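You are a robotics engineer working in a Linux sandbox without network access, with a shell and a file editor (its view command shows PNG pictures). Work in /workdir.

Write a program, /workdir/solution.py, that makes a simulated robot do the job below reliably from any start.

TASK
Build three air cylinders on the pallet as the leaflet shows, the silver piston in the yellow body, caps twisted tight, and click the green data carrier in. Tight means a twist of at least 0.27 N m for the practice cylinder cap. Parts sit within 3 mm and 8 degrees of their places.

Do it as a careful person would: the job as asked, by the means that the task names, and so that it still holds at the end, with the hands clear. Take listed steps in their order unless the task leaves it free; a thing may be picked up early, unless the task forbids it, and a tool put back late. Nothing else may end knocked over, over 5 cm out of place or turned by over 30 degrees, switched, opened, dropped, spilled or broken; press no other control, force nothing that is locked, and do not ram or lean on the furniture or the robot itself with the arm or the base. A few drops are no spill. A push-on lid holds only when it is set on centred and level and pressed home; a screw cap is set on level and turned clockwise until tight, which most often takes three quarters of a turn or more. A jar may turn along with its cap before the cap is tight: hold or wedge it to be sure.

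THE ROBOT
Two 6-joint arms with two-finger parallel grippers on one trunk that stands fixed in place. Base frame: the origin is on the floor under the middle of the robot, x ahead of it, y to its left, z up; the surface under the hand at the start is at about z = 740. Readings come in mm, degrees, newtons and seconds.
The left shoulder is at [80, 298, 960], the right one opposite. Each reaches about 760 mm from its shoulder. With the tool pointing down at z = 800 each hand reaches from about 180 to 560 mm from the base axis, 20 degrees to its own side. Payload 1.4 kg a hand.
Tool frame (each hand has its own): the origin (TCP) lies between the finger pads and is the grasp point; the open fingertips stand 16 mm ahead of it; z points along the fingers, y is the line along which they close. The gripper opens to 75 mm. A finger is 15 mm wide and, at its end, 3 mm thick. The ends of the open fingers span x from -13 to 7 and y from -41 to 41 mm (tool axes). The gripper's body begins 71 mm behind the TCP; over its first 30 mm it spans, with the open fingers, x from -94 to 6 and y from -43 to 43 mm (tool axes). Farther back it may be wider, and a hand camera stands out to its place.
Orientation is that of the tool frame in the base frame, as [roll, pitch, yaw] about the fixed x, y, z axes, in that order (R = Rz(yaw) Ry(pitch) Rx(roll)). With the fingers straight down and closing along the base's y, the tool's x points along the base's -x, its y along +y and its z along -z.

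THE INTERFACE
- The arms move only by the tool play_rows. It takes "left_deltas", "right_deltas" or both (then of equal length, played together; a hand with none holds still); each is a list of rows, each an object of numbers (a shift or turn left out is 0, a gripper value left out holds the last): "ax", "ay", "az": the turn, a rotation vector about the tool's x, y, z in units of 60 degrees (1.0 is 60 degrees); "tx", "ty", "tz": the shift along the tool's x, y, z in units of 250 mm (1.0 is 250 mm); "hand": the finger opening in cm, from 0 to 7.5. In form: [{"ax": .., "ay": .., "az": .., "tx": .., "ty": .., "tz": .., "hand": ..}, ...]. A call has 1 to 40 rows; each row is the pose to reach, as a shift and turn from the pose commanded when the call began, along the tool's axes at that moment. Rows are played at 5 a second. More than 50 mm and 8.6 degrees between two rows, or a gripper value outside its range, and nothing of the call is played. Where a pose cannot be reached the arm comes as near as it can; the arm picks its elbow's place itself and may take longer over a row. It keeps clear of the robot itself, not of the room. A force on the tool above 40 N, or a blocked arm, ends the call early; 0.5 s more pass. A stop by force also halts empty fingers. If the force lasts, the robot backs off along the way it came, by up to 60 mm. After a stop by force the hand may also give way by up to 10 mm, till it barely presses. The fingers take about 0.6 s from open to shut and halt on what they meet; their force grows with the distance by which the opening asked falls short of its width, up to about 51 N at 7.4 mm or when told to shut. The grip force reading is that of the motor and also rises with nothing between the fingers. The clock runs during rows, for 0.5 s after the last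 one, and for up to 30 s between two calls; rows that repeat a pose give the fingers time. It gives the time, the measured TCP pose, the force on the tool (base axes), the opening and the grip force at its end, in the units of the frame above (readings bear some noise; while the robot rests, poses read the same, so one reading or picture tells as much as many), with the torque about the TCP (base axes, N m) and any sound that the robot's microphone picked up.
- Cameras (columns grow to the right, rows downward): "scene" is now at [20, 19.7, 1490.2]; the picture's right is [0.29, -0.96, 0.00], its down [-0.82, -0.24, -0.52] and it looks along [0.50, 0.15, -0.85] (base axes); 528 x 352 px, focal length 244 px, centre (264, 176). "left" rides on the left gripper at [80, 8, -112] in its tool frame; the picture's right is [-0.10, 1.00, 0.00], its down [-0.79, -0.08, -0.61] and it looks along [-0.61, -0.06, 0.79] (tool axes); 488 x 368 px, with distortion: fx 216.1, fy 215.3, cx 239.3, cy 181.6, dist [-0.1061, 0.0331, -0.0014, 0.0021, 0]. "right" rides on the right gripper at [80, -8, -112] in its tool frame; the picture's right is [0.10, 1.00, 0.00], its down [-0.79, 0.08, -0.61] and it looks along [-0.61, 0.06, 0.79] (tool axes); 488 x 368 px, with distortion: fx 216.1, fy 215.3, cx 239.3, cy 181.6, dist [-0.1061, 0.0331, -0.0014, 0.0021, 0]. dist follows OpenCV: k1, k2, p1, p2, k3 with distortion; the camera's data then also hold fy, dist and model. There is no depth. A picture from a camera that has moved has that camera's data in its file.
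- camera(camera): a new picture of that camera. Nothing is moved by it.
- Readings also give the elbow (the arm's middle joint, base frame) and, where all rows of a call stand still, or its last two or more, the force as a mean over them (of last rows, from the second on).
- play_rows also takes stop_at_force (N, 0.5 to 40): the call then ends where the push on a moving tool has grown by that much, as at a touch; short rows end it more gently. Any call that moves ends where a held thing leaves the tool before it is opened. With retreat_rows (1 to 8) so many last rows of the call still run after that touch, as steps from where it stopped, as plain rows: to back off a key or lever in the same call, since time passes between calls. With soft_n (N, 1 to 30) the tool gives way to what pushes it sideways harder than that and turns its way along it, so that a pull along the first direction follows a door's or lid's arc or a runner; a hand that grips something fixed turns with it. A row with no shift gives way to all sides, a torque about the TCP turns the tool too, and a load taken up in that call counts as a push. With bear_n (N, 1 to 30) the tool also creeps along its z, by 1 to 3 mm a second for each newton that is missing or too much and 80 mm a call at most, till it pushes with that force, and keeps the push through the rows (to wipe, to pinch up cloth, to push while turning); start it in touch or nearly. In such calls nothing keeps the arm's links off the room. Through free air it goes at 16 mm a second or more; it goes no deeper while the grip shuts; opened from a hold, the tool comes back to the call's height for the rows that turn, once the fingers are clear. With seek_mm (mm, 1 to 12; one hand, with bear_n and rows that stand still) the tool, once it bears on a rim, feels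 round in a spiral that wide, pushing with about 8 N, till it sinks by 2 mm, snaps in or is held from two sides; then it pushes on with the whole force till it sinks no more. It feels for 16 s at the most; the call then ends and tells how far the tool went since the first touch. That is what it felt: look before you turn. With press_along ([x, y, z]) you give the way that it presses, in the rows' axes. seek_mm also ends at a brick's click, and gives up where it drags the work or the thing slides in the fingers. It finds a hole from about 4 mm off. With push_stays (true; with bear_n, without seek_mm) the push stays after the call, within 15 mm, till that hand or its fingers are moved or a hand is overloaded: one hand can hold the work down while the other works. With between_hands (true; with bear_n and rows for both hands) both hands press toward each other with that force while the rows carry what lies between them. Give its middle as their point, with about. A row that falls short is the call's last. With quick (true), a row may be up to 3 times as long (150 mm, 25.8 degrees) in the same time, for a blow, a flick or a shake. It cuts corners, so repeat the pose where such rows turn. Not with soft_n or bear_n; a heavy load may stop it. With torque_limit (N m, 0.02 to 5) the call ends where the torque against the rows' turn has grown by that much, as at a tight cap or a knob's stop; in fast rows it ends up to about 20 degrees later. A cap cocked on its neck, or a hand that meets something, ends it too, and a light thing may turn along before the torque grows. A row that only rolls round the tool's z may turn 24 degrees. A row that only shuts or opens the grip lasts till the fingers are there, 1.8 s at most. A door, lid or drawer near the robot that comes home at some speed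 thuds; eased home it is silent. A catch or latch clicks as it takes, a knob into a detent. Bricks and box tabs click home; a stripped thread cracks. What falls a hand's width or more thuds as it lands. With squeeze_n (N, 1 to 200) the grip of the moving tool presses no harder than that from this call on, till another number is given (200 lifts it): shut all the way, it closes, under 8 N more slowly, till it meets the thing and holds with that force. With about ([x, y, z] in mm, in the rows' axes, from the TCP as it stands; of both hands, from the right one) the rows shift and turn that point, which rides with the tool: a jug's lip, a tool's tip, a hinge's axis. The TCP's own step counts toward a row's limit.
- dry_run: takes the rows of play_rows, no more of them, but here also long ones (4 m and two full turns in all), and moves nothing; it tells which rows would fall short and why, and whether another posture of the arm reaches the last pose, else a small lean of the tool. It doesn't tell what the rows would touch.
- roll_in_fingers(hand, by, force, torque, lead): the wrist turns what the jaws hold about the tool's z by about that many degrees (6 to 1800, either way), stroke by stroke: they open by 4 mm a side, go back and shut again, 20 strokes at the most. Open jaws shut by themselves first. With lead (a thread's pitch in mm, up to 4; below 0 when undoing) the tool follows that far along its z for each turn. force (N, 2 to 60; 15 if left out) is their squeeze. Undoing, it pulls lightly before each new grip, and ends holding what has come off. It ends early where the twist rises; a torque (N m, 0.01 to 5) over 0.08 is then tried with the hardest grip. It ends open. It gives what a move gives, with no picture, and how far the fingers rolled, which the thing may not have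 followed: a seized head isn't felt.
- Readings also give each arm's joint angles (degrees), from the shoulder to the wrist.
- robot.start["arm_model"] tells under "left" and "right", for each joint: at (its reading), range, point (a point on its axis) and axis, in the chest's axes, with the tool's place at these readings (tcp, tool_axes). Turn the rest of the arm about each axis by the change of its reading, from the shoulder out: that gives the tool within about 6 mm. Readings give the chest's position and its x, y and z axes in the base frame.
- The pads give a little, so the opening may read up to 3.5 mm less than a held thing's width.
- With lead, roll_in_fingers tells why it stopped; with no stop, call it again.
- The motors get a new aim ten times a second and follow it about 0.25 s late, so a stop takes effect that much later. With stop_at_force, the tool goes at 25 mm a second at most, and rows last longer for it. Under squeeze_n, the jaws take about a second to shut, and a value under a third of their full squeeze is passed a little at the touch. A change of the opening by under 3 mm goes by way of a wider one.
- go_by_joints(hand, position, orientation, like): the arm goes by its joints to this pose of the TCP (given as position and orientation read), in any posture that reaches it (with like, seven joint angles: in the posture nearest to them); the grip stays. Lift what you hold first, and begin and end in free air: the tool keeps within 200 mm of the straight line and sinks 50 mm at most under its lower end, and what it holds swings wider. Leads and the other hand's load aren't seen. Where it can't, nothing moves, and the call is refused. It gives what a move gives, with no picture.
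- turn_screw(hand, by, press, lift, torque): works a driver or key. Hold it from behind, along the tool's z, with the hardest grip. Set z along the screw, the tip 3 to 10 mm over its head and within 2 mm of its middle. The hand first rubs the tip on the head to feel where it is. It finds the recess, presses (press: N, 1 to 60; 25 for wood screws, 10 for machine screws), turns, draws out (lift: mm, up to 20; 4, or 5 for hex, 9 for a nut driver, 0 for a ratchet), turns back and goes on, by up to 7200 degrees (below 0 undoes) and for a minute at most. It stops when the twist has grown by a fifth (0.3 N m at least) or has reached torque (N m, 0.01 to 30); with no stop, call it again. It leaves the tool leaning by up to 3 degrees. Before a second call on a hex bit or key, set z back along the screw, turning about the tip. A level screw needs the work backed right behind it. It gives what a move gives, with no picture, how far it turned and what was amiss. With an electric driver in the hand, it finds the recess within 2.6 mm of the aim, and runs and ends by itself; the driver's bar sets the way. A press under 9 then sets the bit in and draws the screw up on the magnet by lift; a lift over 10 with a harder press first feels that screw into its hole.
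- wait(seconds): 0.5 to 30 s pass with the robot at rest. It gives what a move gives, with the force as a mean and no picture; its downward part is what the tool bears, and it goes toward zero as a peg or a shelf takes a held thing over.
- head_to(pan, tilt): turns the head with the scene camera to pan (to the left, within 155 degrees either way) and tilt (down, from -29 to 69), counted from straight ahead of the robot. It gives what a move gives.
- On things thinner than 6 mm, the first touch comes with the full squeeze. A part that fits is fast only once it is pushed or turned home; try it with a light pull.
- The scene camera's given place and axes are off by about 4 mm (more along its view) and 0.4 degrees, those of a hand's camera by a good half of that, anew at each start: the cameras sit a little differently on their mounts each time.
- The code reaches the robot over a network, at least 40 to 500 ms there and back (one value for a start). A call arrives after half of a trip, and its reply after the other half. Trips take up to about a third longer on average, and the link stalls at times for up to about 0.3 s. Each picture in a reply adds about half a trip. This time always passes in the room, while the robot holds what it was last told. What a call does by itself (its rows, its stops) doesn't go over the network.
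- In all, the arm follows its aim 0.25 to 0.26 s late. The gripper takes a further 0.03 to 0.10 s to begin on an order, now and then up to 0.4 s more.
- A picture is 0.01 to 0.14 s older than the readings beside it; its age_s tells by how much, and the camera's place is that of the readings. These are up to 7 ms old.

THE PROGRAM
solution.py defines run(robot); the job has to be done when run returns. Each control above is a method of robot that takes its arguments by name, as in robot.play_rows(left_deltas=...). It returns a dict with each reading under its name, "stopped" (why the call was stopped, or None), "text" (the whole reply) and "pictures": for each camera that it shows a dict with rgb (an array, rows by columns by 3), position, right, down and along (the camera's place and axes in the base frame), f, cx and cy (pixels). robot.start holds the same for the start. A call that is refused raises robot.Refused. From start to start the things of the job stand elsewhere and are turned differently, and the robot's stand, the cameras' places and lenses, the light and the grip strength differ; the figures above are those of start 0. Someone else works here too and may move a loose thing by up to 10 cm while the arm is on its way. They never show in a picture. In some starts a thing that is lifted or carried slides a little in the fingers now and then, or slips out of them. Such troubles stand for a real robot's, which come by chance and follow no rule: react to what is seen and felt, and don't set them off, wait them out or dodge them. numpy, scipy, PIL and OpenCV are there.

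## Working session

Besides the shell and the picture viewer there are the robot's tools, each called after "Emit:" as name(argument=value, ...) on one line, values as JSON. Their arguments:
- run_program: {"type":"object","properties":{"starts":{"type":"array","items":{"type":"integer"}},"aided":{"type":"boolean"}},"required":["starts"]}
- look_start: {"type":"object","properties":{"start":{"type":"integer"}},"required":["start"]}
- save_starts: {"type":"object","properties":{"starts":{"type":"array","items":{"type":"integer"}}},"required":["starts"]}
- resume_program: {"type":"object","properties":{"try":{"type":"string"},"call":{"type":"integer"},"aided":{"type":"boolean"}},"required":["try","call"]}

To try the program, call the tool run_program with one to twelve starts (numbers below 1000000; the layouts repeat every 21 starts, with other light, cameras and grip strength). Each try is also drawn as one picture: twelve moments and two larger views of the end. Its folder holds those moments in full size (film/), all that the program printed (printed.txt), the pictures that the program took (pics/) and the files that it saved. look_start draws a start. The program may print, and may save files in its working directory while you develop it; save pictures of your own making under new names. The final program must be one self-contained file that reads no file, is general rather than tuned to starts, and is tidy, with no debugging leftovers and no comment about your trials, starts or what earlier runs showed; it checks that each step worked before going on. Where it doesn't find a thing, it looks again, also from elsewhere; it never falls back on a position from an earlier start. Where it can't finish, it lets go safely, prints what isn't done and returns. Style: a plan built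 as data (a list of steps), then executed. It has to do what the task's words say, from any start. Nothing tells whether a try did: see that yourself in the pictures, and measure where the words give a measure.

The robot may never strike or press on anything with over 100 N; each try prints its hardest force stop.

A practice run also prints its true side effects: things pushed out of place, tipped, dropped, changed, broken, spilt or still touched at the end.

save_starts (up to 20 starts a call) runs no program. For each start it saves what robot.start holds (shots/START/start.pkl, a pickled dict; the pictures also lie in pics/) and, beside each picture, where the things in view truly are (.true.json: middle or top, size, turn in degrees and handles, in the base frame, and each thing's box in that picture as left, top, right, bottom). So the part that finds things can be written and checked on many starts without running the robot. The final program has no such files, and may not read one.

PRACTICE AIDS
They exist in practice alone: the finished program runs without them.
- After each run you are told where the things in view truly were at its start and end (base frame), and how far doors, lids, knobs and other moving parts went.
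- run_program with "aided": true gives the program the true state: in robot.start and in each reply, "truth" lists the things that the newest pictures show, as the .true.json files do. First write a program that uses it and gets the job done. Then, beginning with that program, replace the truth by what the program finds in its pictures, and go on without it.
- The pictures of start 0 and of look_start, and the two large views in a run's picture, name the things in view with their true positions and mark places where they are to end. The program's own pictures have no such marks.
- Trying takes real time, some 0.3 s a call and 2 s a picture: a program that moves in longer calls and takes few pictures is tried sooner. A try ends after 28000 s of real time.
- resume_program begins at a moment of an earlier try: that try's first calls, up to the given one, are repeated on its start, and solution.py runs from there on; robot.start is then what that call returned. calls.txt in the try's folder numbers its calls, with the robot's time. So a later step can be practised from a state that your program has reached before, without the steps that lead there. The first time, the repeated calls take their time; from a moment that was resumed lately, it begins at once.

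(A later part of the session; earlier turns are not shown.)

```bash
cd /workdir; cat src/c_view.py src/d_things.py
```

```text
# ---------------------------------------------------------------- pictures

GREY = np.ones(3) / 3
EITHER = np.zeros(3)
FIT_DOUBT = np.r_[0.25, 0.25, 0.5, [0.2 * DEG] * 3]
# A finger as x, thickness and z in the tool's axes.
FINGER = np.array([(6, 0, 17), (-6, 0, 17), (6, 3, 17), (-6, 3, 17), (9, 4, -5), (-20, 4, -5), (11, 15, -40),
                   (-45, 15, -40), (12, 0, -66), (-62, 0, -62), (12, 22, -64), (-62, 22, -62)], float)


def camera_pose(picture):
    return np.array(picture["position"], float), rot(turn_of(np.array([picture[k] for k in ("right", "down", "along")]).T))


def sample(image, pixels):
    """The image's values at pixel places of any shape."""
    flat = pixels.reshape(-1, 2).astype(np.float32)
    flat = np.pad(flat, ((0, -len(flat) % 512), (0, 0))).reshape(-1, 512, 2)
    values = cv2.remap(image, flat, None, cv2.INTER_LINEAR, borderMode=cv2.BORDER_REPLICATE)
    return values.reshape((-1,) + image.shape[2:])[:pixels.size // 2].reshape(pixels.shape[:-1] + image.shape[2:])


class View:
    """A picture with its camera, which is the scene's or rides on an arm."""

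    def __init__(self, picture, belief, arm=None):
        self.rgb, self.belief, self.arm = np.asarray(picture["rgb"]), belief, arm
        self.given = camera_pose(picture)
        self.focal = np.array([picture["f"], picture.get("fy", picture["f"])])
        self.centre, self.dist = np.array([picture["cx"], picture["cy"]]), np.array(picture.get("dist", np.zeros(5)))
        self.hidden = np.ones(self.rgb.shape[:2], np.float32)
        self.hidden[3:-3, 3:-3] = 0
        if arm:
            self.hide_gripper()
        image = cv2.GaussianBlur(self.rgb.astype(np.float32), (0, 0), 0.7)
        self.image = image / np.float32(self.table_colour(image))
        self.slopes = {}

    def table_colour(self, image):
        """The commonest pale grey of the picture, which stands for white."""
        pixels = image[self.hidden == 0][::7]
        pixels = pixels[(pixels.min(1) > 0.7 * pixels.max(1)) & (pixels.mean(1) > 45)]
        return np.median(pixels, axis=0) if len(pixels) > 50 else np.full(3, 128.0)

    def hide_gripper(self):
        mask = np.zeros(self.hidden.shape, np.uint8)
        eye, sight, _ = self.pose(self.arm)
        for side in (1, -1):
            pixels = self.pixels((FINGER * [1, side, 1] + [0, side * self.arm.width / 2, 0] - eye) @ sight)
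            cv2.fillConvexPoly(mask, cv2.convexHull(np.int32(pixels.round())), 1)
        cv2.fillConvexPoly(mask, np.int32([(88, 240), (402, 240), (350, 368), (135, 368)]), 1)
        self.hidden = np.maximum(self.hidden, cv2.dilate(mask, np.ones((7, 7), np.uint8)))

    def pose(self, holder=None):
        """The camera's place, axes and their slopes: in the base frame, or in that of its own tool."""
        if self.arm is None:
            error = self.belief["scene"]
            return self.given[0] + error[:3], rot(error[3:]) @ self.given[1], self.belief.slopes({"scene": np.eye(6)})
        error, slopes = self.belief[self.arm.name, "mount"], self.belief.slopes({(self.arm.name, "mount"): np.eye(6)})
        eye, sight = self.arm.mount[0] + error[:3], rot(error[3:]) @ self.arm.mount[1]
        if holder is self.arm:
            return eye, sight, slopes
        place, axes, tool_slopes = self.arm.true_pose(with_slopes=True)
        return place + axes @ eye, axes @ sight, carried(tool_slopes, axes @ eye) + turned(axes, slopes)

    def pixels(self, points):
        """Where points given in the camera's axes fall in the picture."""
        depth = np.maximum(points[..., 2], 1)
        x, y = np.clip(points[..., 0] / depth, -2, 2), np.clip(points[..., 1] / depth, -2, 2)
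        k1, k2, p1, p2, k3 = self.dist.tolist()
        r2 = x * x + y * y
        scale = 1 + r2 * (k1 + r2 * (k2 + r2 * k3))
        return self.centre + self.focal * np.stack([x * scale + 2 * p1 * x * y + p2 * (r2 + 2 * x * x),
                                                    y * scale + p1 * (r2 + 2 * y * y) + 2 * p2 * x * y], -1)

    def project(self, points):
        eye, sight, _ = self.pose()
        return self.pixels((np.asarray(points, float) - eye) @ sight)

    def ray(self, pixel):
        """The direction in which a pixel looks."""
        point = np.r_[(pixel - self.centre) / self.focal, 1]
        for _ in range(8):
            point[:2] += (pixel - self.pixels(point)) / self.focal
        return self.pose()[1] @ unit(point)

    def relative(self, thing):
        """A thing's place and axes in the camera's axes, and their slopes."""
        own = thing.holder is not None and thing.holder is self.arm
        eye, sight, camera_slopes = self.pose(thing.holder if own else None)
        place, axes, slopes = thing.local_pose() if own else thing.pose(with_slopes=True)
        return (place - eye) @ sight, sight.T @ axes, turned(sight.T, slopes - carried(camera_slopes, place - eye))

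    def gradient(self, blur):
        if blur not in self.slopes:
            image = cv2.GaussianBlur(self.image, (0, 0), blur)
            self.slopes[blur] = [cv2.Sobel(image, -1, *order) * (blur + 0.7) / 8 for order in ((1, 0), (0, 1))]
        return self.slopes[blur]


@dataclass
class Edges:
    """Points on a thing's edges, in its own axes. The picture's value along colour rises toward side."""
    points: np.ndarray
    tangents: np.ndarray
    sides: np.ndarray
    colours: np.ndarray

    @staticmethod
    def join(parts):
        return Edges(*(np.vstack([getattr(part, key) for part in parts]) for key in Edges.__annotations__))

    def __getitem__(self, which):
        return Edges(*(getattr(self, key)[which] for key in Edges.__annotations__))

    def in_picture(self, view, place, axes):
        """The points' pixels, and the edges' directions and normals there."""
        pixels, ahead, aside = (view.pixels((self.points + 0.3 * way) @ axes.T + place)
                                for way in (0, self.tangents, self.sides))
        along = unit(ahead - pixels)
        normals = along[:, ::-1] * [-1, 1]
        return pixels, along, normals * np.where(((aside - pixels) * normals).sum(1) < 0, -1, 1)[:, None]


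def ring(centre, radius, count, outward, colour):
    angles = np.arange(count) * 2 * np.pi / count
    out = np.c_[np.cos(angles), np.sin(angles), 0 * angles]
    return Edges(centre + radius * out, np.cross(UP, out), outward * out, np.tile(colour, (count, 1)))


def stroke(a, b, count, side, colour):
    a, b = np.array(a, float), np.array(b, float)
    return Edges(a + (b - a) * ((np.arange(count) + 0.5) / count)[:, None],
                 *(np.tile(v, (count, 1)) for v in (unit(b - a), unit(side), colour)))


def strength(change, colours):
    """How strongly a change of colour speaks for an edge of the expected kind."""
    return np.where(colours.any(-1), (change * colours).sum(-1), norm(change) / np.sqrt(3))


def find_edges(view, edges, place, axes, reach):
    """For each point the nearest clear edge across it: its pixel, the normal and a weight."""
    pixels, along, normals = edges.in_picture(view, place, axes)
    steps = np.arange(-reach - 1, reach + 1.01, 0.5)
    grid = (pixels[:, None, None] + steps[:, None, None] * normals[:, None, None]
            + np.array([-1, 0, 1])[:, None] * along[:, None, None])
    values = sample(view.image, grid).mean(2)
    rise, steps = strength(values[:, 2:] - values[:, :-2], edges.colours[:, None]), steps[2:-2]
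    before, here, after = rise[:, :-2], rise[:, 1:-1], rise[:, 2:]
    merit = (here >= before) * (here > after) * np.sqrt(np.maximum(here, 0)) * np.exp(-0.8 * (steps / reach) ** 2)
    best = np.arange(len(pixels)), merit.argmax(1)
    offset = steps[best[1]] + 0.25 * (before - after)[best] / np.minimum((before - 2 * here + after)[best], -1e-6)
    found = pixels + normals * np.where(merit[best] > 0, offset, 0)[:, None]
    return found, normals, np.clip((here[best] - 0.005) / 0.025, 0, 1) * (merit[best] > 0)


def scatter(view, edges, place, axes, spread, count):
    """A few promising twists of a thing, picked from many that its spread allows."""
    edges = edges[::max(1, len(edges.points) // 60)]
    pixels, along, normals = (v.astype(np.float32) for v in edges.in_picture(view, place, axes))
    values, vectors = np.linalg.eigh(spread)
    root, arms = vectors * np.sqrt(np.maximum(values, 0)), edges.points @ axes.T
    _, sizes, ways = np.linalg.svd(pixel_slopes(view, arms, place).reshape(-1, 6) @ root / np.sqrt(len(pixels)), False)
    if sizes[0] < 0.8:
        return [np.zeros(6)]
    random, colours = np.random.default_rng(0), edges.colours.astype(np.float32)

    def best_of(draws, blur, count):
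        twists = draws @ ways @ root.T
        spots = view.pixels(np.float32(arms @ rot(twists[:, 3:]).transpose(0, 2, 1) + place + twists[:, None, :3]))
        dx, dy = (sample(image, spots) for image in view.gradient(blur))
        across = strength(dx * normals[:, :1] + dy * normals[:, 1:], colours)
        lengthwise = norm(dx * along[:, :1] + dy * along[:, 1:]) / np.sqrt(3)
        merit = ((across - lengthwise) / (abs(across) + lengthwise + 0.02) * (1 - sample(view.hidden, spots))).mean(1)
        merit -= 0.002 * (draws ** 2).sum(1)
        picks = []
        for _ in range(count):
            picks.append(draws[merit.argmax()])
            merit[norm((draws - picks[-1]) * sizes) < 3.5] = -9
        return np.array(picks)

    number = int(np.clip(np.prod(np.maximum(sizes * 3.5, 1)), 150, 6000))
    picks = best_of(np.r_[[np.zeros(6)], random.uniform(-3.5, 3.5, (number, 6)) * np.clip(sizes / 1.5, 0, 1) ** 2],
                    1.8 if number > 1500 else 1.0, 3 * count)
    nearby = picks[:, None] + random.normal(size=(min(number // 8, 120), 6)) * np.minimum(1.5 / (sizes + 1e-9), 1)
    return best_of(np.r_[picks, nearby.reshape(-1, 6)], 1.0, count) @ ways @ root.T


def pixel_slopes(view, arms, place):
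    """How the pixels of points (arms from place, in the camera's axes) move with a twist about place."""
    base = view.pixels(arms + place)
    by_shift = np.stack([view.pixels(arms + place + 0.01 * step) - base for step in np.eye(3)], -1) / 0.01
    return np.concatenate([by_shift, np.cross(arms[:, None], by_shift)], -1)


@dataclass
class Match:
    """A thing fitted to a picture: the twist from where it was believed, and how good the fit is."""
    twist: np.ndarray
    information: np.ndarray
    pull: np.ndarray
    quality: float
    count: int
    surprise: float

    @property
    def evidence(self):
        return self.quality * np.sqrt(self.count) * (1 - 0.003 * self.surprise)


def refine(view, edges, place, axes, spread, twist, reaches=(4, 3, 2, 2)):
    """Fits the edges to the picture, starting from a twist and held by the spread."""
    prior = np.linalg.inv(spread + np.diag([1e-4] * 3 + [1e-9] * 3))
    for reach in reaches:
        now = place + twist[:3], rot(twist[3:]) @ axes
        found, normals, weights = find_edges(view, edges, *now, reach)
        seen = sample(view.hidden, found) < 0.1
        arms = edges.points @ now[1].T
        slopes = np.einsum("ni,nij->nj", normals, pixel_slopes(view, arms, now[0]))
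        target = ((found - view.pixels(arms + now[0])) * normals).sum(1) + slopes @ twist
        for _ in range(4):
            miss = target - slopes @ twist
            trust = seen * weights / (1 + (miss / (0.3 * reach)) ** 2) / (0.5 + seen.sum() / 200)
            information, pull = slopes.T @ (slopes * trust[:, None]), slopes.T @ (trust * target)
            twist = np.linalg.solve(information + prior, pull)
    agreement = weights * np.exp(-0.5 * ((target - slopes @ twist) / 0.8) ** 2)
    return Match(twist, information, pull, agreement[seen].sum() / (seen.sum() + 3), seen.sum(), twist @ prior @ twist)


# ---------------------------------------------------------------- the things

@dataclass
class Plate:
    """A flat carrier with round pockets (x, y, radius) and pegs (x, y); its origin lies on the table."""
    half: tuple
    top: float
    pockets: list
    lip: float
    colour: np.ndarray = field(default_factory=lambda: EITHER)
    base: tuple = None
    label: tuple = None
    pegs: tuple = ()

    def edges(self, eye):
        parts = [ring(np.array([x, y, self.lip]), r, int(10 + 1.1 * r), 1, GREY) for x, y, r in self.pockets]
        for out in np.array([(1.0, 0, 0), (-1, 0, 0), (0, 1, 0), (0, -1, 0)]):
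            def side(half, height, toward, colour):
                middle, run = out * (*half, 0) + height * UP, np.cross(UP, out) * (half[0] - 11, half[1] - 11, 0)
                return stroke(middle - run, middle + run, int(norm(run) / 4), toward, colour)
            facing = eye @ out > abs(out[:2]) @ self.half + 15
            parts.append(side(self.half, self.top, -out, GREY if facing else self.colour))
            if facing and self.base:
                parts += [side(self.base, 4.2, -UP, GREY)]
        if self.label:
            x0, x1, y0, y1 = self.label
            corners = np.array([(x0, y0, self.top), (x1, y0, self.top), (x1, y1, self.top), (x0, y1, self.top)])
            for a, b in zip(corners, np.roll(corners, -1, 0)):
                gap = 1.5 * unit(b - a)
                parts.append(stroke(a + gap, b - gap, int(norm(b - a) / 4) + 1, np.cross(UP, b - a), GREY))
        return Edges.join(parts)

    def gap(self, points):
        """About how far points lie outside the shape."""
        z = points[..., 2]
        gaps = [np.maximum((abs(points[..., :2]) - self.half).max(-1), z - self.top)]
        return np.min(gaps + [np.maximum(norm(points[..., :2] - peg) - PEG_RADIUS, z - PEG_TOP) for peg in self.pegs], axis=0)

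    @property
    def hull(self):
        return np.array([np.r_[np.multiply(half, (x, y)), z] for x in (-1, 1) for y in (-1, 1)
                         for half, z in ((self.base or self.half, 0), (self.half, self.top))])


@dataclass
class Leaflet:
    """A folded card that stands on its foot line and leans back toward its y axis."""
    half: float = 210.0
    back: float = 134.0
    depth: float = 195.0
    top: float = 265.0
    lip: float = 0.0

    def edges(self, eye):
        corners = np.array([(-self.half, 0, 0), (self.half, 0, 0), (self.half, self.back, self.top), (-self.half, self.back, self.top)])
        return Edges.join([stroke(a, b, 50, corners.mean(0) - (a + b) / 2, GREY)
                           for a, b in zip(corners, np.roll(corners, -1, 0))])

    def gap(self, points):
        x, y, z = np.moveaxis(points, -1, 0)
        face = (z * self.back - y * self.top) / np.hypot(self.back, self.top)
        return np.max([abs(x) - self.half, face, y - self.depth, z - self.top], axis=0)

    @property
    def hull(self):
        return np.array([(x, y, z) for x in (-self.half, self.half) for y, z in ((0, 0), (self.depth, 0), (self.back, self.top))])


@dataclass
class Round:
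    """A part about its z axis. It fills tubes (inner radius, outer radius, foot, top); it shows the outlines of
    drums (radius, foot, top, colour) and marks (radius, height, outward, colour). The fingers take it where it
    is width across, with their tips at the height hold."""
    tubes: list
    drums: list
    marks: list
    width: float
    hold: float

    def edges(self, eye):
        parts = [ring(z * UP, r, int(12 + 1.3 * r), outward, colour) for r, z, outward, colour in self.marks]
        toward = unit(eye * [1, 1, 0])
        for r, foot, top, colour in self.drums:
            for z, sign in ((top, -1), (foot, 1))[:1 if foot is None else 2]:
                rim = ring(z * UP, r, int(14 + 1.5 * r), -1, colour)
                parts.append(rim[(eye[2] - z) * sign * ((rim.points - eye) * rim.sides).sum(1) > 0])
            foot = top / 2 if foot is None else foot
            near = r / max(norm(eye[:2]), r + 1)
            if top - foot > 6 and norm(eye[:2]) > 0.3 * abs(eye[2] - top) + r:
                for sign in (1, -1):
                    out = toward * near + sign * np.cross(UP, toward) * np.sqrt(1 - near ** 2)
                    parts.append(stroke(r * out + (foot + 1) * UP, r * out + (top - 1) * UP, int((top - foot) / 3), -out, colour))
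        edges = Edges.join(parts)
        rays = edges.points[:, None] + unit(eye - edges.points)[:, None] * np.arange(2.0, 60, 1.5)[:, None]
        return edges[(self.gap(rays) > -0.6).all(1)]

    def gap(self, points):
        r, z = norm(points[..., :2]), points[..., 2]
        return np.min([np.max([(inner or -99) - r, r - outer, foot - z, z - top], axis=0)
                       for inner, outer, foot, top in self.tubes], axis=0)

    @property
    def radius(self):
        return max(tube[1] for tube in self.tubes)

    @property
    def top(self):
        return max(tube[3] for tube in self.tubes)

    @property
    def hull(self):
        return np.vstack([ring(z * UP, outer, 12, 1, GREY).points for _, outer, *heights in self.tubes for z in heights])


class Fingers:
    """The outline of a hand's fingers, which shows how its camera sits."""

    def __init__(self, arm):
        self.holder, self.shape = arm, self

    def local_pose(self):
        return np.zeros(3), np.eye(3), np.zeros((6, len(self.holder.belief.mean)))

    def edges(self, eye):
        lines = [((-7.4, 0, 13), (-41.1, 0, -37), 14, (-1, 0, 0.6)), ((7, 2.7, 12), (8, 3.7, 2), 4, (0, 1, 0)),
                 ((9, 4.2, -10), (10, 13.05, -36), 10, (0, 1, 0)), ((10, 16, -42), (11, 20.7, -58), 8, (0, 1, 0)),
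                 ((4.5, 0.5, 17.6), (4.5, 2.5, 17.6), 2, (0.3, 0, 1))]
        gap = np.array([0, self.holder.width / 2, 0])
        return Edges.join([stroke((a + gap) * flip, (b + gap) * flip, count, side * flip, GREY)
                           for a, b, count, side in lines for flip in np.array([(1, 1, 1), (1, -1, 1)])])


class Thing:
    """A thing and its believed pose: in the base frame, or in that of the tool that holds it."""

    def __init__(self, belief, name):
        self.belief, self.name = belief, name
        self.holder, self.seat, self.axes, self.known = None, None, np.eye(3), False
        self.sightings, self.shine, self.coils, self.handled = 0.0, 0.0, 0.0, False
        belief.put(self, np.zeros(6), np.zeros(6))

    @property
    def shape(self):
        return SHAPES[self.name]

    def put(self, place, axes, sigma):
        self.axes, self.known = axes, True
        self.belief.put(self, np.r_[place, 0, 0, 0], sigma)

    def local_pose(self):
        values = self.belief[self]
        return values[:3].copy(), rot(values[3:]) @ self.axes, self.belief.slopes({self: np.eye(6)})

    def pose(self, with_slopes=False):
        if self.holder is None and not with_slopes:
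            values = self.belief[self]
            return values[:3].copy(), rot(values[3:]) @ self.axes
        place, axes, slopes = self.local_pose()
        if self.holder:
            origin, frame, tool_slopes = self.holder.true_pose(with_slopes=True)
            slopes = turned(frame, slopes) + carried(tool_slopes, frame @ place)
            place, axes = origin + frame @ place, frame @ axes
        return (place, axes, slopes) if with_slopes else (place, axes)

    def hand_to(self, holder):
        """From now on the thing rides with this arm's tool, or stays in the room if that is None."""
        place, axes, slopes = self.pose(with_slopes=True)
        if holder:
            origin, frame, tool_slopes = holder.true_pose(with_slopes=True)
            slopes = turned(frame.T, slopes - carried(tool_slopes, place - origin))
            place, axes = (place - origin) @ frame, frame.T @ axes
        if self.holder:
            self.holder.held = None
        if holder:
            holder.held, self.seat, self.handled = self, None, True
        self.holder, self.axes = holder, axes
        self.belief.derive(self, np.r_[place, 0, 0, 0], slopes)

    def middle(self):
        place, axes = self.pose()
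        return place + axes[:, 2] * self.shape.top / 2

    def gap(self, points):
        place, axes = self.pose()
        return self.shape.gap((points - place) @ axes)


def body(colour, bore):
    return Round([(20, 24, 0, 30), (bore, 14.3, 0, 27), (0, 24, 0, 4)], [(23.8, 0.9, 29.65, colour)],
                 [(20.35, 29.65, 1, GREY), (14.3, 26.35, -1, GREY), (bore + 0.1, 26.2, 1, GREY)], 47, 14)


def piston(colour, radius, foot, marks):
    return Round([(0, radius, 0, 4), (0, 4.5, 4, 27)], [(radius, foot, 4.2, colour), (4.4, None, 26.5, colour)], marks, 8.3, 15)


def cylinder(colour):
    """A body with its cap on."""
    return Round([(0, 24, 0, 35)], [(23.8, 0.9, 29.65, colour), (23.55, 30.8, 34.5, BLUE)], [(5.5, 34.7, 1, EITHER)], 47, 20)


RED, YELLOW, BLUE, GREEN, BLACK = np.array([(1, -0.5, -0.5), (0.5, 0.5, -1), (-0.7, -0.2, 0.9), (-0.6, 1, -0.4), (-1, 0, 0)])
PEG_RADIUS, PEG_TOP = 14.0, 26.0
SHAPES = {
    "leaflet": Leaflet(),
    "pallet": Plate((105.3, 55.25), 28.1, [(x, 14, 25.07) for x in (-74.1, 0, 74.1)] + [(0, -38, 6.44)], 27.1,
                    base=(108.55, 59.05), label=(27.05, 73.3, -46.8, -33.05)),
    "piston board": Plate((100.1, 80.1), 14, [(x, y, r) for x in (-76, 0, 76) for y, r in ((-50, 12.6), (0, 11.3))]
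                          + [(0, 50, 6.7)], 13.5, GREY),
    "shell board": Plate((110, 80.1), 14, [(x, -42.2, 25.5) for x in (-76, 0, 76)], 13.35, pegs=[(x, 42) for x in (-76, 0, 76)]),
    "red body": body(RED, 12), "yellow body": body(YELLOW, 11), "white body": body(EITHER, 12),
    "red cylinder": cylinder(RED), "yellow cylinder": cylinder(YELLOW), "white cylinder": cylinder(EITHER),
    "black piston": piston(BLACK, 11, 0.3, []), "silver piston": piston(EITHER, 10, 3, [(2.35, 27.5, 1, GREY)]),
    "spring": Round([(0, 10, 0, 20)], [(9.6, 0.1, 20.1, EITHER)], [], 19, 11),
    "cap": Round([(5.5, 24, 8, 12), (15, 19.5, 0, 8)], [(23.55, 7.8, 11.5, BLUE)], [(5.5, 11.7, 1, EITHER)], 47, 5),
    "carrier": Round([(0, 9.5, 5.5, 20), (0, 6, 0, 5.5)], [(9.5, 5, 18.9, GREEN)],
                     [(6.3, 19.8, -1, GREY), (4.4, 19.8, 1, GREY)], 19, 12),
}


def visible_edges(view, thing, place, axes, others):
    """The thing's edges that nothing hides from the camera."""
    edges = thing.shape.edges(-place @ axes)
    if isinstance(thing, Fingers):
        return edges
    eye, sight, _ = view.pose()
    points = (edges.points @ axes.T + place) @ sight.T + eye
    rays = points[:, None] + unit(eye - points)[:, None] * np.r_[3:30:3.0, 30:130:6.0][:, None]
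    clear = np.ones(len(points), bool)
    for other in others:
        if other is not thing and other.known:
            clear &= (other.gap(rays) > (1.5 if isinstance(other.shape, Round) else 0.0)).all(1)
    return edges[clear]


def match(view, thing, others=()):
    """The best fit of a thing to the picture near where it is believed; None if too little shows."""
    place, axes, slopes = view.relative(thing)
    if place[2] < 20:
        return None
    spread = view.belief.spread(slopes)
    edges = visible_edges(view, thing, place, axes, others)
    if len(edges.points) < 12:
        return None
    fits = [refine(view, edges, place, axes, spread, twist) for twist in scatter(view, edges, place, axes, spread, 4)]
    best = max(fits, key=lambda fit: fit.evidence)
    edges = visible_edges(view, thing, place + best.twist[:3], rot(best.twist[3:]) @ axes, others)
    if len(edges.points) < 12:
        return None
    best = refine(view, edges, place, axes, spread, best.twist, (2.5, 2))
    return best if best.count >= 12 else None


def adopt(view, thing, fit):
    """Takes a fit into the belief."""
    belief, (place, axes, slopes) = view.belief, view.relative(thing)
    before, soften = belief.mean.copy(), np.linalg.inv(np.eye(6) + fit.information * FIT_DOUBT ** 2)
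    information, pull = soften @ fit.information, soften @ fit.pull
    for _ in range(3 if norm(fit.twist[3:]) > DEG else 1):
        now, turn, slopes = view.relative(thing)
        linear = np.r_[now - place, turn_of(turn @ axes.T)] - slopes @ (belief.mean - before)
        blend = belief.cov @ slopes.T @ np.linalg.inv(np.eye(6) + information @ belief.spread(slopes))
        belief.mean = before + blend @ (pull - information @ linear)
    belief.cov -= blend @ information @ slopes @ belief.cov
    belief.cov = (belief.cov + belief.cov.T) / 2
```

```bash
cd /workdir; cat src/e_find.py src/f_world.py
```

```text
# ---------------------------------------------------------------- finding things

AREA = (270, 780), (-520, 740)
# Hue, its spread and the least saturation of the coloured parts.
HUES = {"red body": (0, 20, 0.42), "yellow body": (47, 22, 0.42), "carrier": (135, 40, 0.27), "cap": (213, 25, 0.42)}
LYING = [np.array([np.cos(yaw), np.sin(yaw), 0]) for yaw in np.arange(0, 360, 15) * DEG]


def outline(view, thing, points=None):
    """A mask of the pixels that a thing, or a convex set of its points, covers."""
    place, axes, _ = view.relative(thing)
    points = (thing.shape.hull if points is None else points) @ axes.T + place
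    points = (points[:, None] + (points - points[:, None]) * np.linspace(0, 0.5, 6)[:, None, None, None]).reshape(-1, 3)
    points = points[(points[:, 2] > 10) & (norm(points[:, :2]) < 2 * points[:, 2])]
    mask = np.zeros(view.hidden.shape, np.uint8)
    if len(points):
        cv2.fillConvexPoly(mask, cv2.convexHull(np.int32(view.pixels(points) * 16)), 1, shift=4)
    return mask


def widened(mask, pixels):
    return cv2.dilate(mask, cv2.getStructuringElement(cv2.MORPH_ELLIPSE, (2 * pixels + 1,) * 2))


def from_above(view, height, step, covered):
    """A grid of places on a level plane over the table, their pixels, and which of them show."""
    grid = np.stack(np.meshgrid(*(np.arange(*span, step) for span in AREA), [TABLE + height], indexing="ij"), -1)[:, :, 0]
    pixels = view.project(grid)
    return grid, pixels, sample(view.hidden + covered, pixels) < 0.1


def likely_poses(view, shape, covered, count=6, step=3.0):
    """Places and axes at which the level edges of a big thing agree best with the picture."""
    grid, pixels, shows = from_above(view, shape.lip, step, covered)
    image = cv2.GaussianBlur(sample(view.image, pixels), (0, 0), 0.8)
    slope = (np.gradient(image, axis=0) + 1j * np.gradient(image, axis=1)) * shows[..., None]
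    fields = slope.mean(2) / (abs(slope.mean(2)) + 0.01), (slope ** 2).mean(2) / ((abs(slope) ** 2).mean(2) + 1e-4)
    size = 256, 512
    spectra = [np.fft.fft2(cv2.GaussianBlur(f.real, (0, 0), 0.7) + 1j * cv2.GaussianBlur(f.imag, (0, 0), 0.7), size)
               for f in fields]
    edges = shape.edges(1e4 * UP)
    edges = edges[abs(edges.points[:, 2] - shape.lip) < 3]
    signed, peaks = edges.colours.any(1), []
    for yaw in np.arange(0, 360, 3) * DEG:
        points, normals = ((v[:, 0] + 1j * v[:, 1]) * np.exp(1j * yaw) for v in (edges.points, edges.sides))
        total = 0
        for spectrum, weights in zip(spectra, (normals * signed, normals ** 2 * ~signed)):
            pattern = np.zeros(size, complex)
            np.add.at(pattern, (np.rint(points.real / step).astype(int), np.rint(points.imag / step).astype(int)), weights)
            total = total + spectrum * np.fft.fft2(pattern).conj()
        merit = np.fft.ifft2(total).real[:grid.shape[0], :grid.shape[1]]
        peaks.append((merit.max(), grid.reshape(-1, 3)[merit.argmax()] - shape.lip * UP, yaw))
    poses = []
    for _, place, yaw in sorted(peaks, key=lambda peak: -peak[0]):
        if all(norm(place - other) > 15 or abs(wrap(yaw - turn)) > 10 * DEG for other, turn in poses):
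            poses.append((place, yaw))
    return [(place, rot(UP * yaw)) for place, yaw in poses[:count]]


class Spotter:
    """Looks for parts in those pixels of a picture that nothing else accounts for."""
    STEP = 1.5

    def __init__(self, view, covered, busy):
        self.grid, self.pixels, self.shows = from_above(view, 12, self.STEP, covered)
        self.shows &= norm(self.grid - view.pose()[0]) < 430
        self.hue, self.saturation, self.value = np.moveaxis(cv2.cvtColor(view.image, cv2.COLOR_RGB2HSV), -1, 0)
        light = np.log(view.image.mean(2) + 0.03)
        self.detail = sample(cv2.GaussianBlur(abs(light - cv2.GaussianBlur(light, (0, 0), 2)), (0, 0), 1), self.pixels)
        self.plain = self.shows & ~self.under(busy)
        self.grey = ~self.under(widened(np.uint8((self.saturation > 0.45) & (self.value > 0.2) | (view.hidden > 0)), 4))
        self.pale = self.grey & ~self.under(widened(np.uint8(light < -1.1), 4))
        light, weight = sample(light, self.pixels), np.float32(self.plain)
        around = cv2.GaussianBlur(light * weight, (0, 0), 25) / (cv2.GaussianBlur(weight, (0, 0), 25) + 1e-4)
        self.light = light - (cv2.medianBlur(np.uint8(np.clip(np.where(self.plain, light, around) * 150 + 160, 0, 255)), 41) - 160.0) / 150

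    def under(self, mask):
        return sample(mask, self.pixels) > 0

    def account_for(self, mask):
        free = ~self.under(mask)
        self.shows, self.plain, self.grey = self.shows & free, self.plain & free, self.grey & free

    def mean(self, values, radius, where):
        disc = cv2.getStructuringElement(cv2.MORPH_ELLIPSE, (2 * int(radius / self.STEP) + 1,) * 2).astype(np.float32)
        total, count = (cv2.filter2D(np.float32(v), -1, disc / disc.sum()) for v in (values * where, where))
        return total / (count + 0.15) * (count > 0.5)

    def merit(self, name):
        """A map that passes 1 where such a part may be."""
        if name in HUES:
            middle, spread, least = HUES[name]
            coloured = (abs((self.hue - middle + 180) % 360 - 180) < spread) & (self.saturation > least) & (self.value > 0.2)
            return self.mean(self.under(np.uint8(coloured)), SHAPES[name].radius, self.shows) / 0.35
        if name == "black piston":
            return self.mean(np.maximum(-self.light, 0), 11, self.plain) / 0.55
        if name == "white body":
            return self.mean(np.minimum(self.detail, 0.07) * self.grey, 24, self.shows) / 0.031
        detail, where = np.minimum(self.detail, 0.09), self.plain & self.pale
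        return (self.mean(detail, 11, where) - 0.5 * self.mean(detail, 24, where)) / 0.023

    def spots(self, name):
        """The pixels at which such a part may be, with their merits and how shiny they are."""
        merit, where = cv2.GaussianBlur(self.merit(name), (0, 0), 1.5), self.plain & self.pale
        shine = self.mean(self.light, 11, where) / self.mean(self.detail, 11, where).clip(0.01) + 2.4
        while merit.max() > 1:
            at = np.unravel_index(merit.argmax(), merit.shape)
            if self.shows[at]:
                yield self.pixels[at], merit[at], shine[at]
            merit[norm(self.grid - self.grid[at]) < 2 * SHAPES[name].radius + 8] = 0


def coil_merits(view, middle):
    """How well the wires in the picture agree with a spring that stands, or lies in each of the ways LYING."""
    light = np.log(view.image.mean(2) + 0.03)
    down, right = np.gradient(light - cv2.GaussianBlur(light, (0, 0), 2.5))
    size = np.hypot(right, down) + 1e-6
    grain = cv2.GaussianBlur(np.stack([(right ** 2 - down ** 2) / size, 2 * right * down / size, size], -1), (0, 0), 1.2)
    eye, sight, _ = view.pose()
    coils = Edges.join([ring(z * UP, 9.2, 20, 1, EITHER) for z in np.linspace(-9, 9, 7)])
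    shifts = np.mgrid[-4:5:2, -4:5:2].reshape(2, -1, 1).transpose(1, 2, 0) * view.focal / norm(middle - eye)
    merits = []
    for axis in [UP] + LYING:
        pixels, _, normals = coils.in_picture(view, (middle - eye) @ sight, sight.T @ turn_between(UP, axis))
        values, (x, y) = sample(grain, pixels + shifts), normals.T
        merits.append(((values[..., 0] * (x * x - y * y) + values[..., 1] * 2 * x * y) / (values[..., 2] + 0.02)).mean(1).max())
    return np.array(merits)


# ---------------------------------------------------------------- what is where

GREY_PARTS = "spring", "silver piston"


class World:
    """The robot's arms and all that it has seen."""

    def __init__(self, robot):
        self.robot, self.belief = robot, Belief()
        self.belief.put("scene", np.zeros(6), np.r_[4, 4, 4, [0.4 * DEG] * 3])
        self.arms = [Arm(robot, self.belief, name) for name in ("left", "right")]
        self.arms[0].partner, self.arms[1].partner = self.arms[::-1]
        self.fixtures = [Thing(self.belief, name) for name in ("leaflet", "pallet", "piston board", "shell board")]
        self.pallet, self.parts = self.fixtures[1], []
        for arm in self.arms:
            view, fingers = View(robot.start["pictures"][arm.name], self.belief, arm), Fingers(arm)
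            view.hidden[:] = 0
            fit = match(view, fingers)
            if fit and fit.quality > 0.4:
                adopt(view, fingers, fit)

    @property
    def things(self):
        return [thing for thing in self.fixtures + self.parts if thing.known]

    def loose(self, *names):
        """The parts of some kinds that are neither held nor in their places, the surest first."""
        parts = [part for part in self.parts if part.known and not part.holder and part.seat is None]
        parts = [part for part in parts if part.name in names or not names]
        return sorted(parts, key=lambda part: (not part.handled, -part.sightings))

    def cover(self, view, things, margin):
        return sum((widened(outline(view, thing), margin) for thing in things), np.zeros(view.hidden.shape, np.uint8))

    # -- things that are known

    def track(self, view, thing, quality=0.42):
        """Fits a thing where it is believed to be, and tells whether it is there."""
        fit = match(view, thing, self.things)
        there = bool(fit and fit.quality > quality and fit.surprise < 25)
        if there:
            adopt(view, thing, fit)
        return there

    def track_held(self, view, part):
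        """Follows a part that may have slid in the fingers."""
        firm = match(view, part, self.things)
        if firm is None or firm.quality < 0.6 or firm.surprise > 12:
            before = self.belief.cov.copy()
            self.belief.loosen(part, [2.5, 0.2, 4, 0, 6 * DEG, 0])
            slid = match(view, part, self.things)
            if slid and slid.quality > 0.6 and (firm is None or firm.surprise > 12 or slid.evidence > 1.3 * firm.evidence):
                adopt(view, part, slid)
                return
            self.belief.cov = before
        if firm and firm.quality > 0.5 and firm.surprise < 25:
            adopt(view, part, firm)

    def track_plates(self, view):
        for plate in self.fixtures[1:]:
            if plate.known and (view.arm is None or norm(view.relative(plate)[0]) < 520):
                fit = match(view, plate, self.things)
                if fit and fit.count > 40 and fit.quality > 0.5 + 10 / fit.count and fit.surprise < 30:
                    adopt(view, plate, fit)
                elif fit and fit.count > 70 and view.arm and view.arm.partner.parked:
                    self.find_fixture(view, plate)

    def look(self, arm):
        """A new picture from a hand's camera, which first shows where the hand is."""
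        picture = self.robot.camera(camera=arm.name)["pictures"][arm.name]
        arm.take_camera(picture)
        view = View(picture, self.belief, arm)
        if arm.held:
            self.track_held(view, arm.held)
        self.track_plates(view)
        return view

    # -- things that are not

    def find_fixture(self, view, thing):
        """Searches the whole picture for a big thing; it stays as it was unless the find is clear."""
        others = [other for other in self.things if other is not thing and (other.seat is None or thing is not self.pallet)]
        trial, fits, doubt = self.spare(thing.name), [], 4 if isinstance(thing.shape, Plate) else 16
        for place, axes in likely_poses(view, thing.shape, self.cover(view, others, 2)):
            trial.put(place, axes, [doubt, doubt, 0, 0, 0, 2 * DEG])
            fit = match(view, trial, others)
            if fit and fit.count > 90:
                fits.append((fit.quality * fit.count ** 0.25, place, axes, fit))
        trial.known = False
        fits.sort(key=lambda entry: -entry[0])
        if fits and fits[0][3].quality > 0.55:
            merit, place, axes, fit = fits[0]
            if not any(entry[0] > 0.92 * merit and entry[2][:, 0] @ axes[:, 0] < 0.5 for entry in fits):
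                thing.put(place, axes, [40, 40, 0.05, 0, 0, 20 * DEG])
                adopt(view, thing, fit)
                for part in self.parts:
                    if part.known and part.seat is not None and not part.holder and thing is self.pallet:
                        part.put(*self.on_pallet(part.seat), [1.5, 1.5, 0.3, 0, 0, 0])

    def on_pallet(self, seat):
        place, axes = self.pallet.pose()
        return place + axes @ seat, axes

    def spare(self, name):
        """A fresh thing, in the room of a forgotten one if there is any."""
        part = next((part for part in self.parts if not part.known), None)
        if part is None:
            self.parts.append(Thing(self.belief, name))
            return self.parts[-1]
        part.__init__(self.belief, name)
        return part

    def support(self, place, name):
        """The height on which a part rests at a place, and the doubt about it."""
        for plate in self.fixtures[1:]:
            origin, axes = plate.pose()
            spot = ((place - origin) @ axes)[:2]
            if plate.known and (abs(spot) < plate.shape.half).all():
                if name == "cap" and any(norm(spot - peg) < 20 for peg in plate.shape.pegs):
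                    return TABLE + PEG_TOP - 4, 0.5
                if any(norm(spot - pocket[:2]) < pocket[2] - SHAPES[name].radius + 10 for pocket in plate.shape.pockets):
                    return TABLE + plate.shape.top - 3.5, 2.0
                return TABLE + plate.shape.top, 0.5
        return TABLE, 0.05

    def rest(self, part, view, pixel, axis):
        """Puts a part where a pixel of its middle shows it, resting with its axis in a given direction."""
        eye, ray = view.pose()[0], view.ray(pixel)
        axes = turn_between(UP, axis) if axis[2] > -0.9 else np.diag([1.0, -1, -1])
        middle = axis * part.shape.top / 2
        height = middle[2] - (part.shape.hull @ axes[2]).min()

        def place_on(level):
            return eye + ray * (level + height - eye[2]) / ray[2]
        for guess in (22, 11, 0):
            level, doubt = self.support(place_on(TABLE + guess), part.name)
            if abs(level - TABLE - guess) < 7:
                break
        part.put(place_on(level) - middle, axes, [4, 4, doubt, 0, 0, 8 * DEG * norm(axis[:2])])

    def settle(self, part, view, pixel, things):
        """Finds out where and how a part rests that shows at a pixel; tells how well it fits."""
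        def tried(axis):
            self.rest(part, view, pixel, axis)
            fit = match(view, part, others)
            if fit is None:
                return 0, pixel, axis
            place, axes, _ = view.relative(part)
            middle = place + fit.twist[:3] + rot(fit.twist[3:]) @ axes[:, 2] * part.shape.top / 2
            return fit.quality * (1 - 0.004 * fit.surprise), view.pixels(middle) if fit.quality > 0.45 else pixel, axis

        others = [thing for thing in things if thing.sightings > 2 or thing.handled or thing in self.fixtures]
        best = tried(([UP] + LYING)[np.argmax(part.coils)] if part.name == "spring" else UP)
        if best[0] < 0.55 and part.name != "spring" and norm(view.relative(part)[0]) < 240:
            droop = UP * (-0.26 if "piston" in part.name else 0)
            other = max((tried(unit(axis + droop)) for axis in LYING[::2]), key=lambda entry: entry[0])
            best = other if other[0] > best[0] + 0.15 else best
        self.rest(part, view, *best[1:])
        return best[0]

    def busy(self, view):
        """The pixels in which the plates have edges of their own."""
        mask = np.zeros(view.hidden.shape, np.uint8)
        for plate in self.fixtures[1:]:
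            if plate.known:
                shape = plate.shape
                face = np.array([(x * (shape.half[0] - 16), y * (shape.half[1] - 16), shape.top) for x in (-1, 1) for y in (-1, 1)])
                mask |= widened(outline(view, plate), 3) & ~outline(view, plate, face)
                marks = [ring(np.array([x, y, shape.top]), r + 3, 16, 1, GREY).points for x, y, r in shape.pockets]
                marks += [np.vstack([ring(np.r_[peg, z], PEG_RADIUS + 5, 12, 1, GREY).points for z in (shape.top, PEG_TOP)])
                          for peg in shape.pegs]
                if shape.label:
                    marks.append(np.array([(x, y, shape.top) for x in shape.label[:2] for y in shape.label[2:]]))
                for points in marks:
                    mask |= widened(outline(view, plate, points), 3)
        return mask

    def sight(self, view, name, pixel, merit, shine, unseen):
        """Takes in that a part may show at a pixel. Returns the part, new or one of the unseen, if it fits."""
        trial = self.spare(name)
        self.rest(trial, view, pixel, UP)
        weight = (250 / norm(trial.middle() - view.pose()[0])) ** 2
        kin = [part for part in unseen if part.name in (GREY_PARTS if name == "spring" else (name,))
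               and norm(part.middle() - trial.middle()) < 10 + 0.8 * part.shape.radius]
        part = kin[0] if kin else trial
        if name == "spring":
            trial.shine = part.shine + weight * np.clip(shine, -1.5, 1.5)
            trial.coils = part.coils + weight * coil_merits(view, trial.middle())
            trial.name = GREY_PARTS[int(trial.shine > 0)]
        quality = self.settle(trial, view, pixel, [thing for thing in self.things if thing is not part])
        trial.known = False
        if quality < (0.35 if name in HUES else 0.45 if name == "spring" else 0.55):
            return None
        part.name, part.shine, part.coils = trial.name, trial.shine, trial.coils
        part.sightings += 1.5 * weight * min(merit, 2) * quality ** 2
        part.put(*trial.pose(), self.belief.spread(trial.local_pose()[2]))
        return part

    def observe(self, view):
        """Brings what is known of the loose things in line with a picture; returns the parts seen in it."""
        for thing in self.fixtures[1 if view.arm else 0:]:
            if not thing.known:
                self.find_fixture(view, thing)
        if view.arm is None:
            return []
        taken = [thing for thing in self.things if thing.holder or thing.seat is not None or thing.name == "leaflet"]
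        spotter, unseen, seen = Spotter(view, self.cover(view, taken, 5), self.busy(view)), self.loose(), []
        for name in (*HUES, "black piston", "white body", "spring"):
            for spot in spotter.spots(name):
                part = self.sight(view, name, *spot, unseen)
                if part:
                    seen.append(part)
                    unseen = [other for other in unseen if other is not part]
                    spotter.account_for(widened(outline(view, part), 5))
        blind = view.hidden + self.cover(view, taken + seen, 0)
        for part in unseen:
            mask, weight = outline(view, part), (250 / norm(part.middle() - view.pose()[0])) ** 2
            if mask.any() and weight > 0.4 and blind[mask > 0].mean() < 0.1:
                part.sightings = min(part.sightings, 2) - 1.5 * weight
                part.known = part.sightings > 0
        return seen
```

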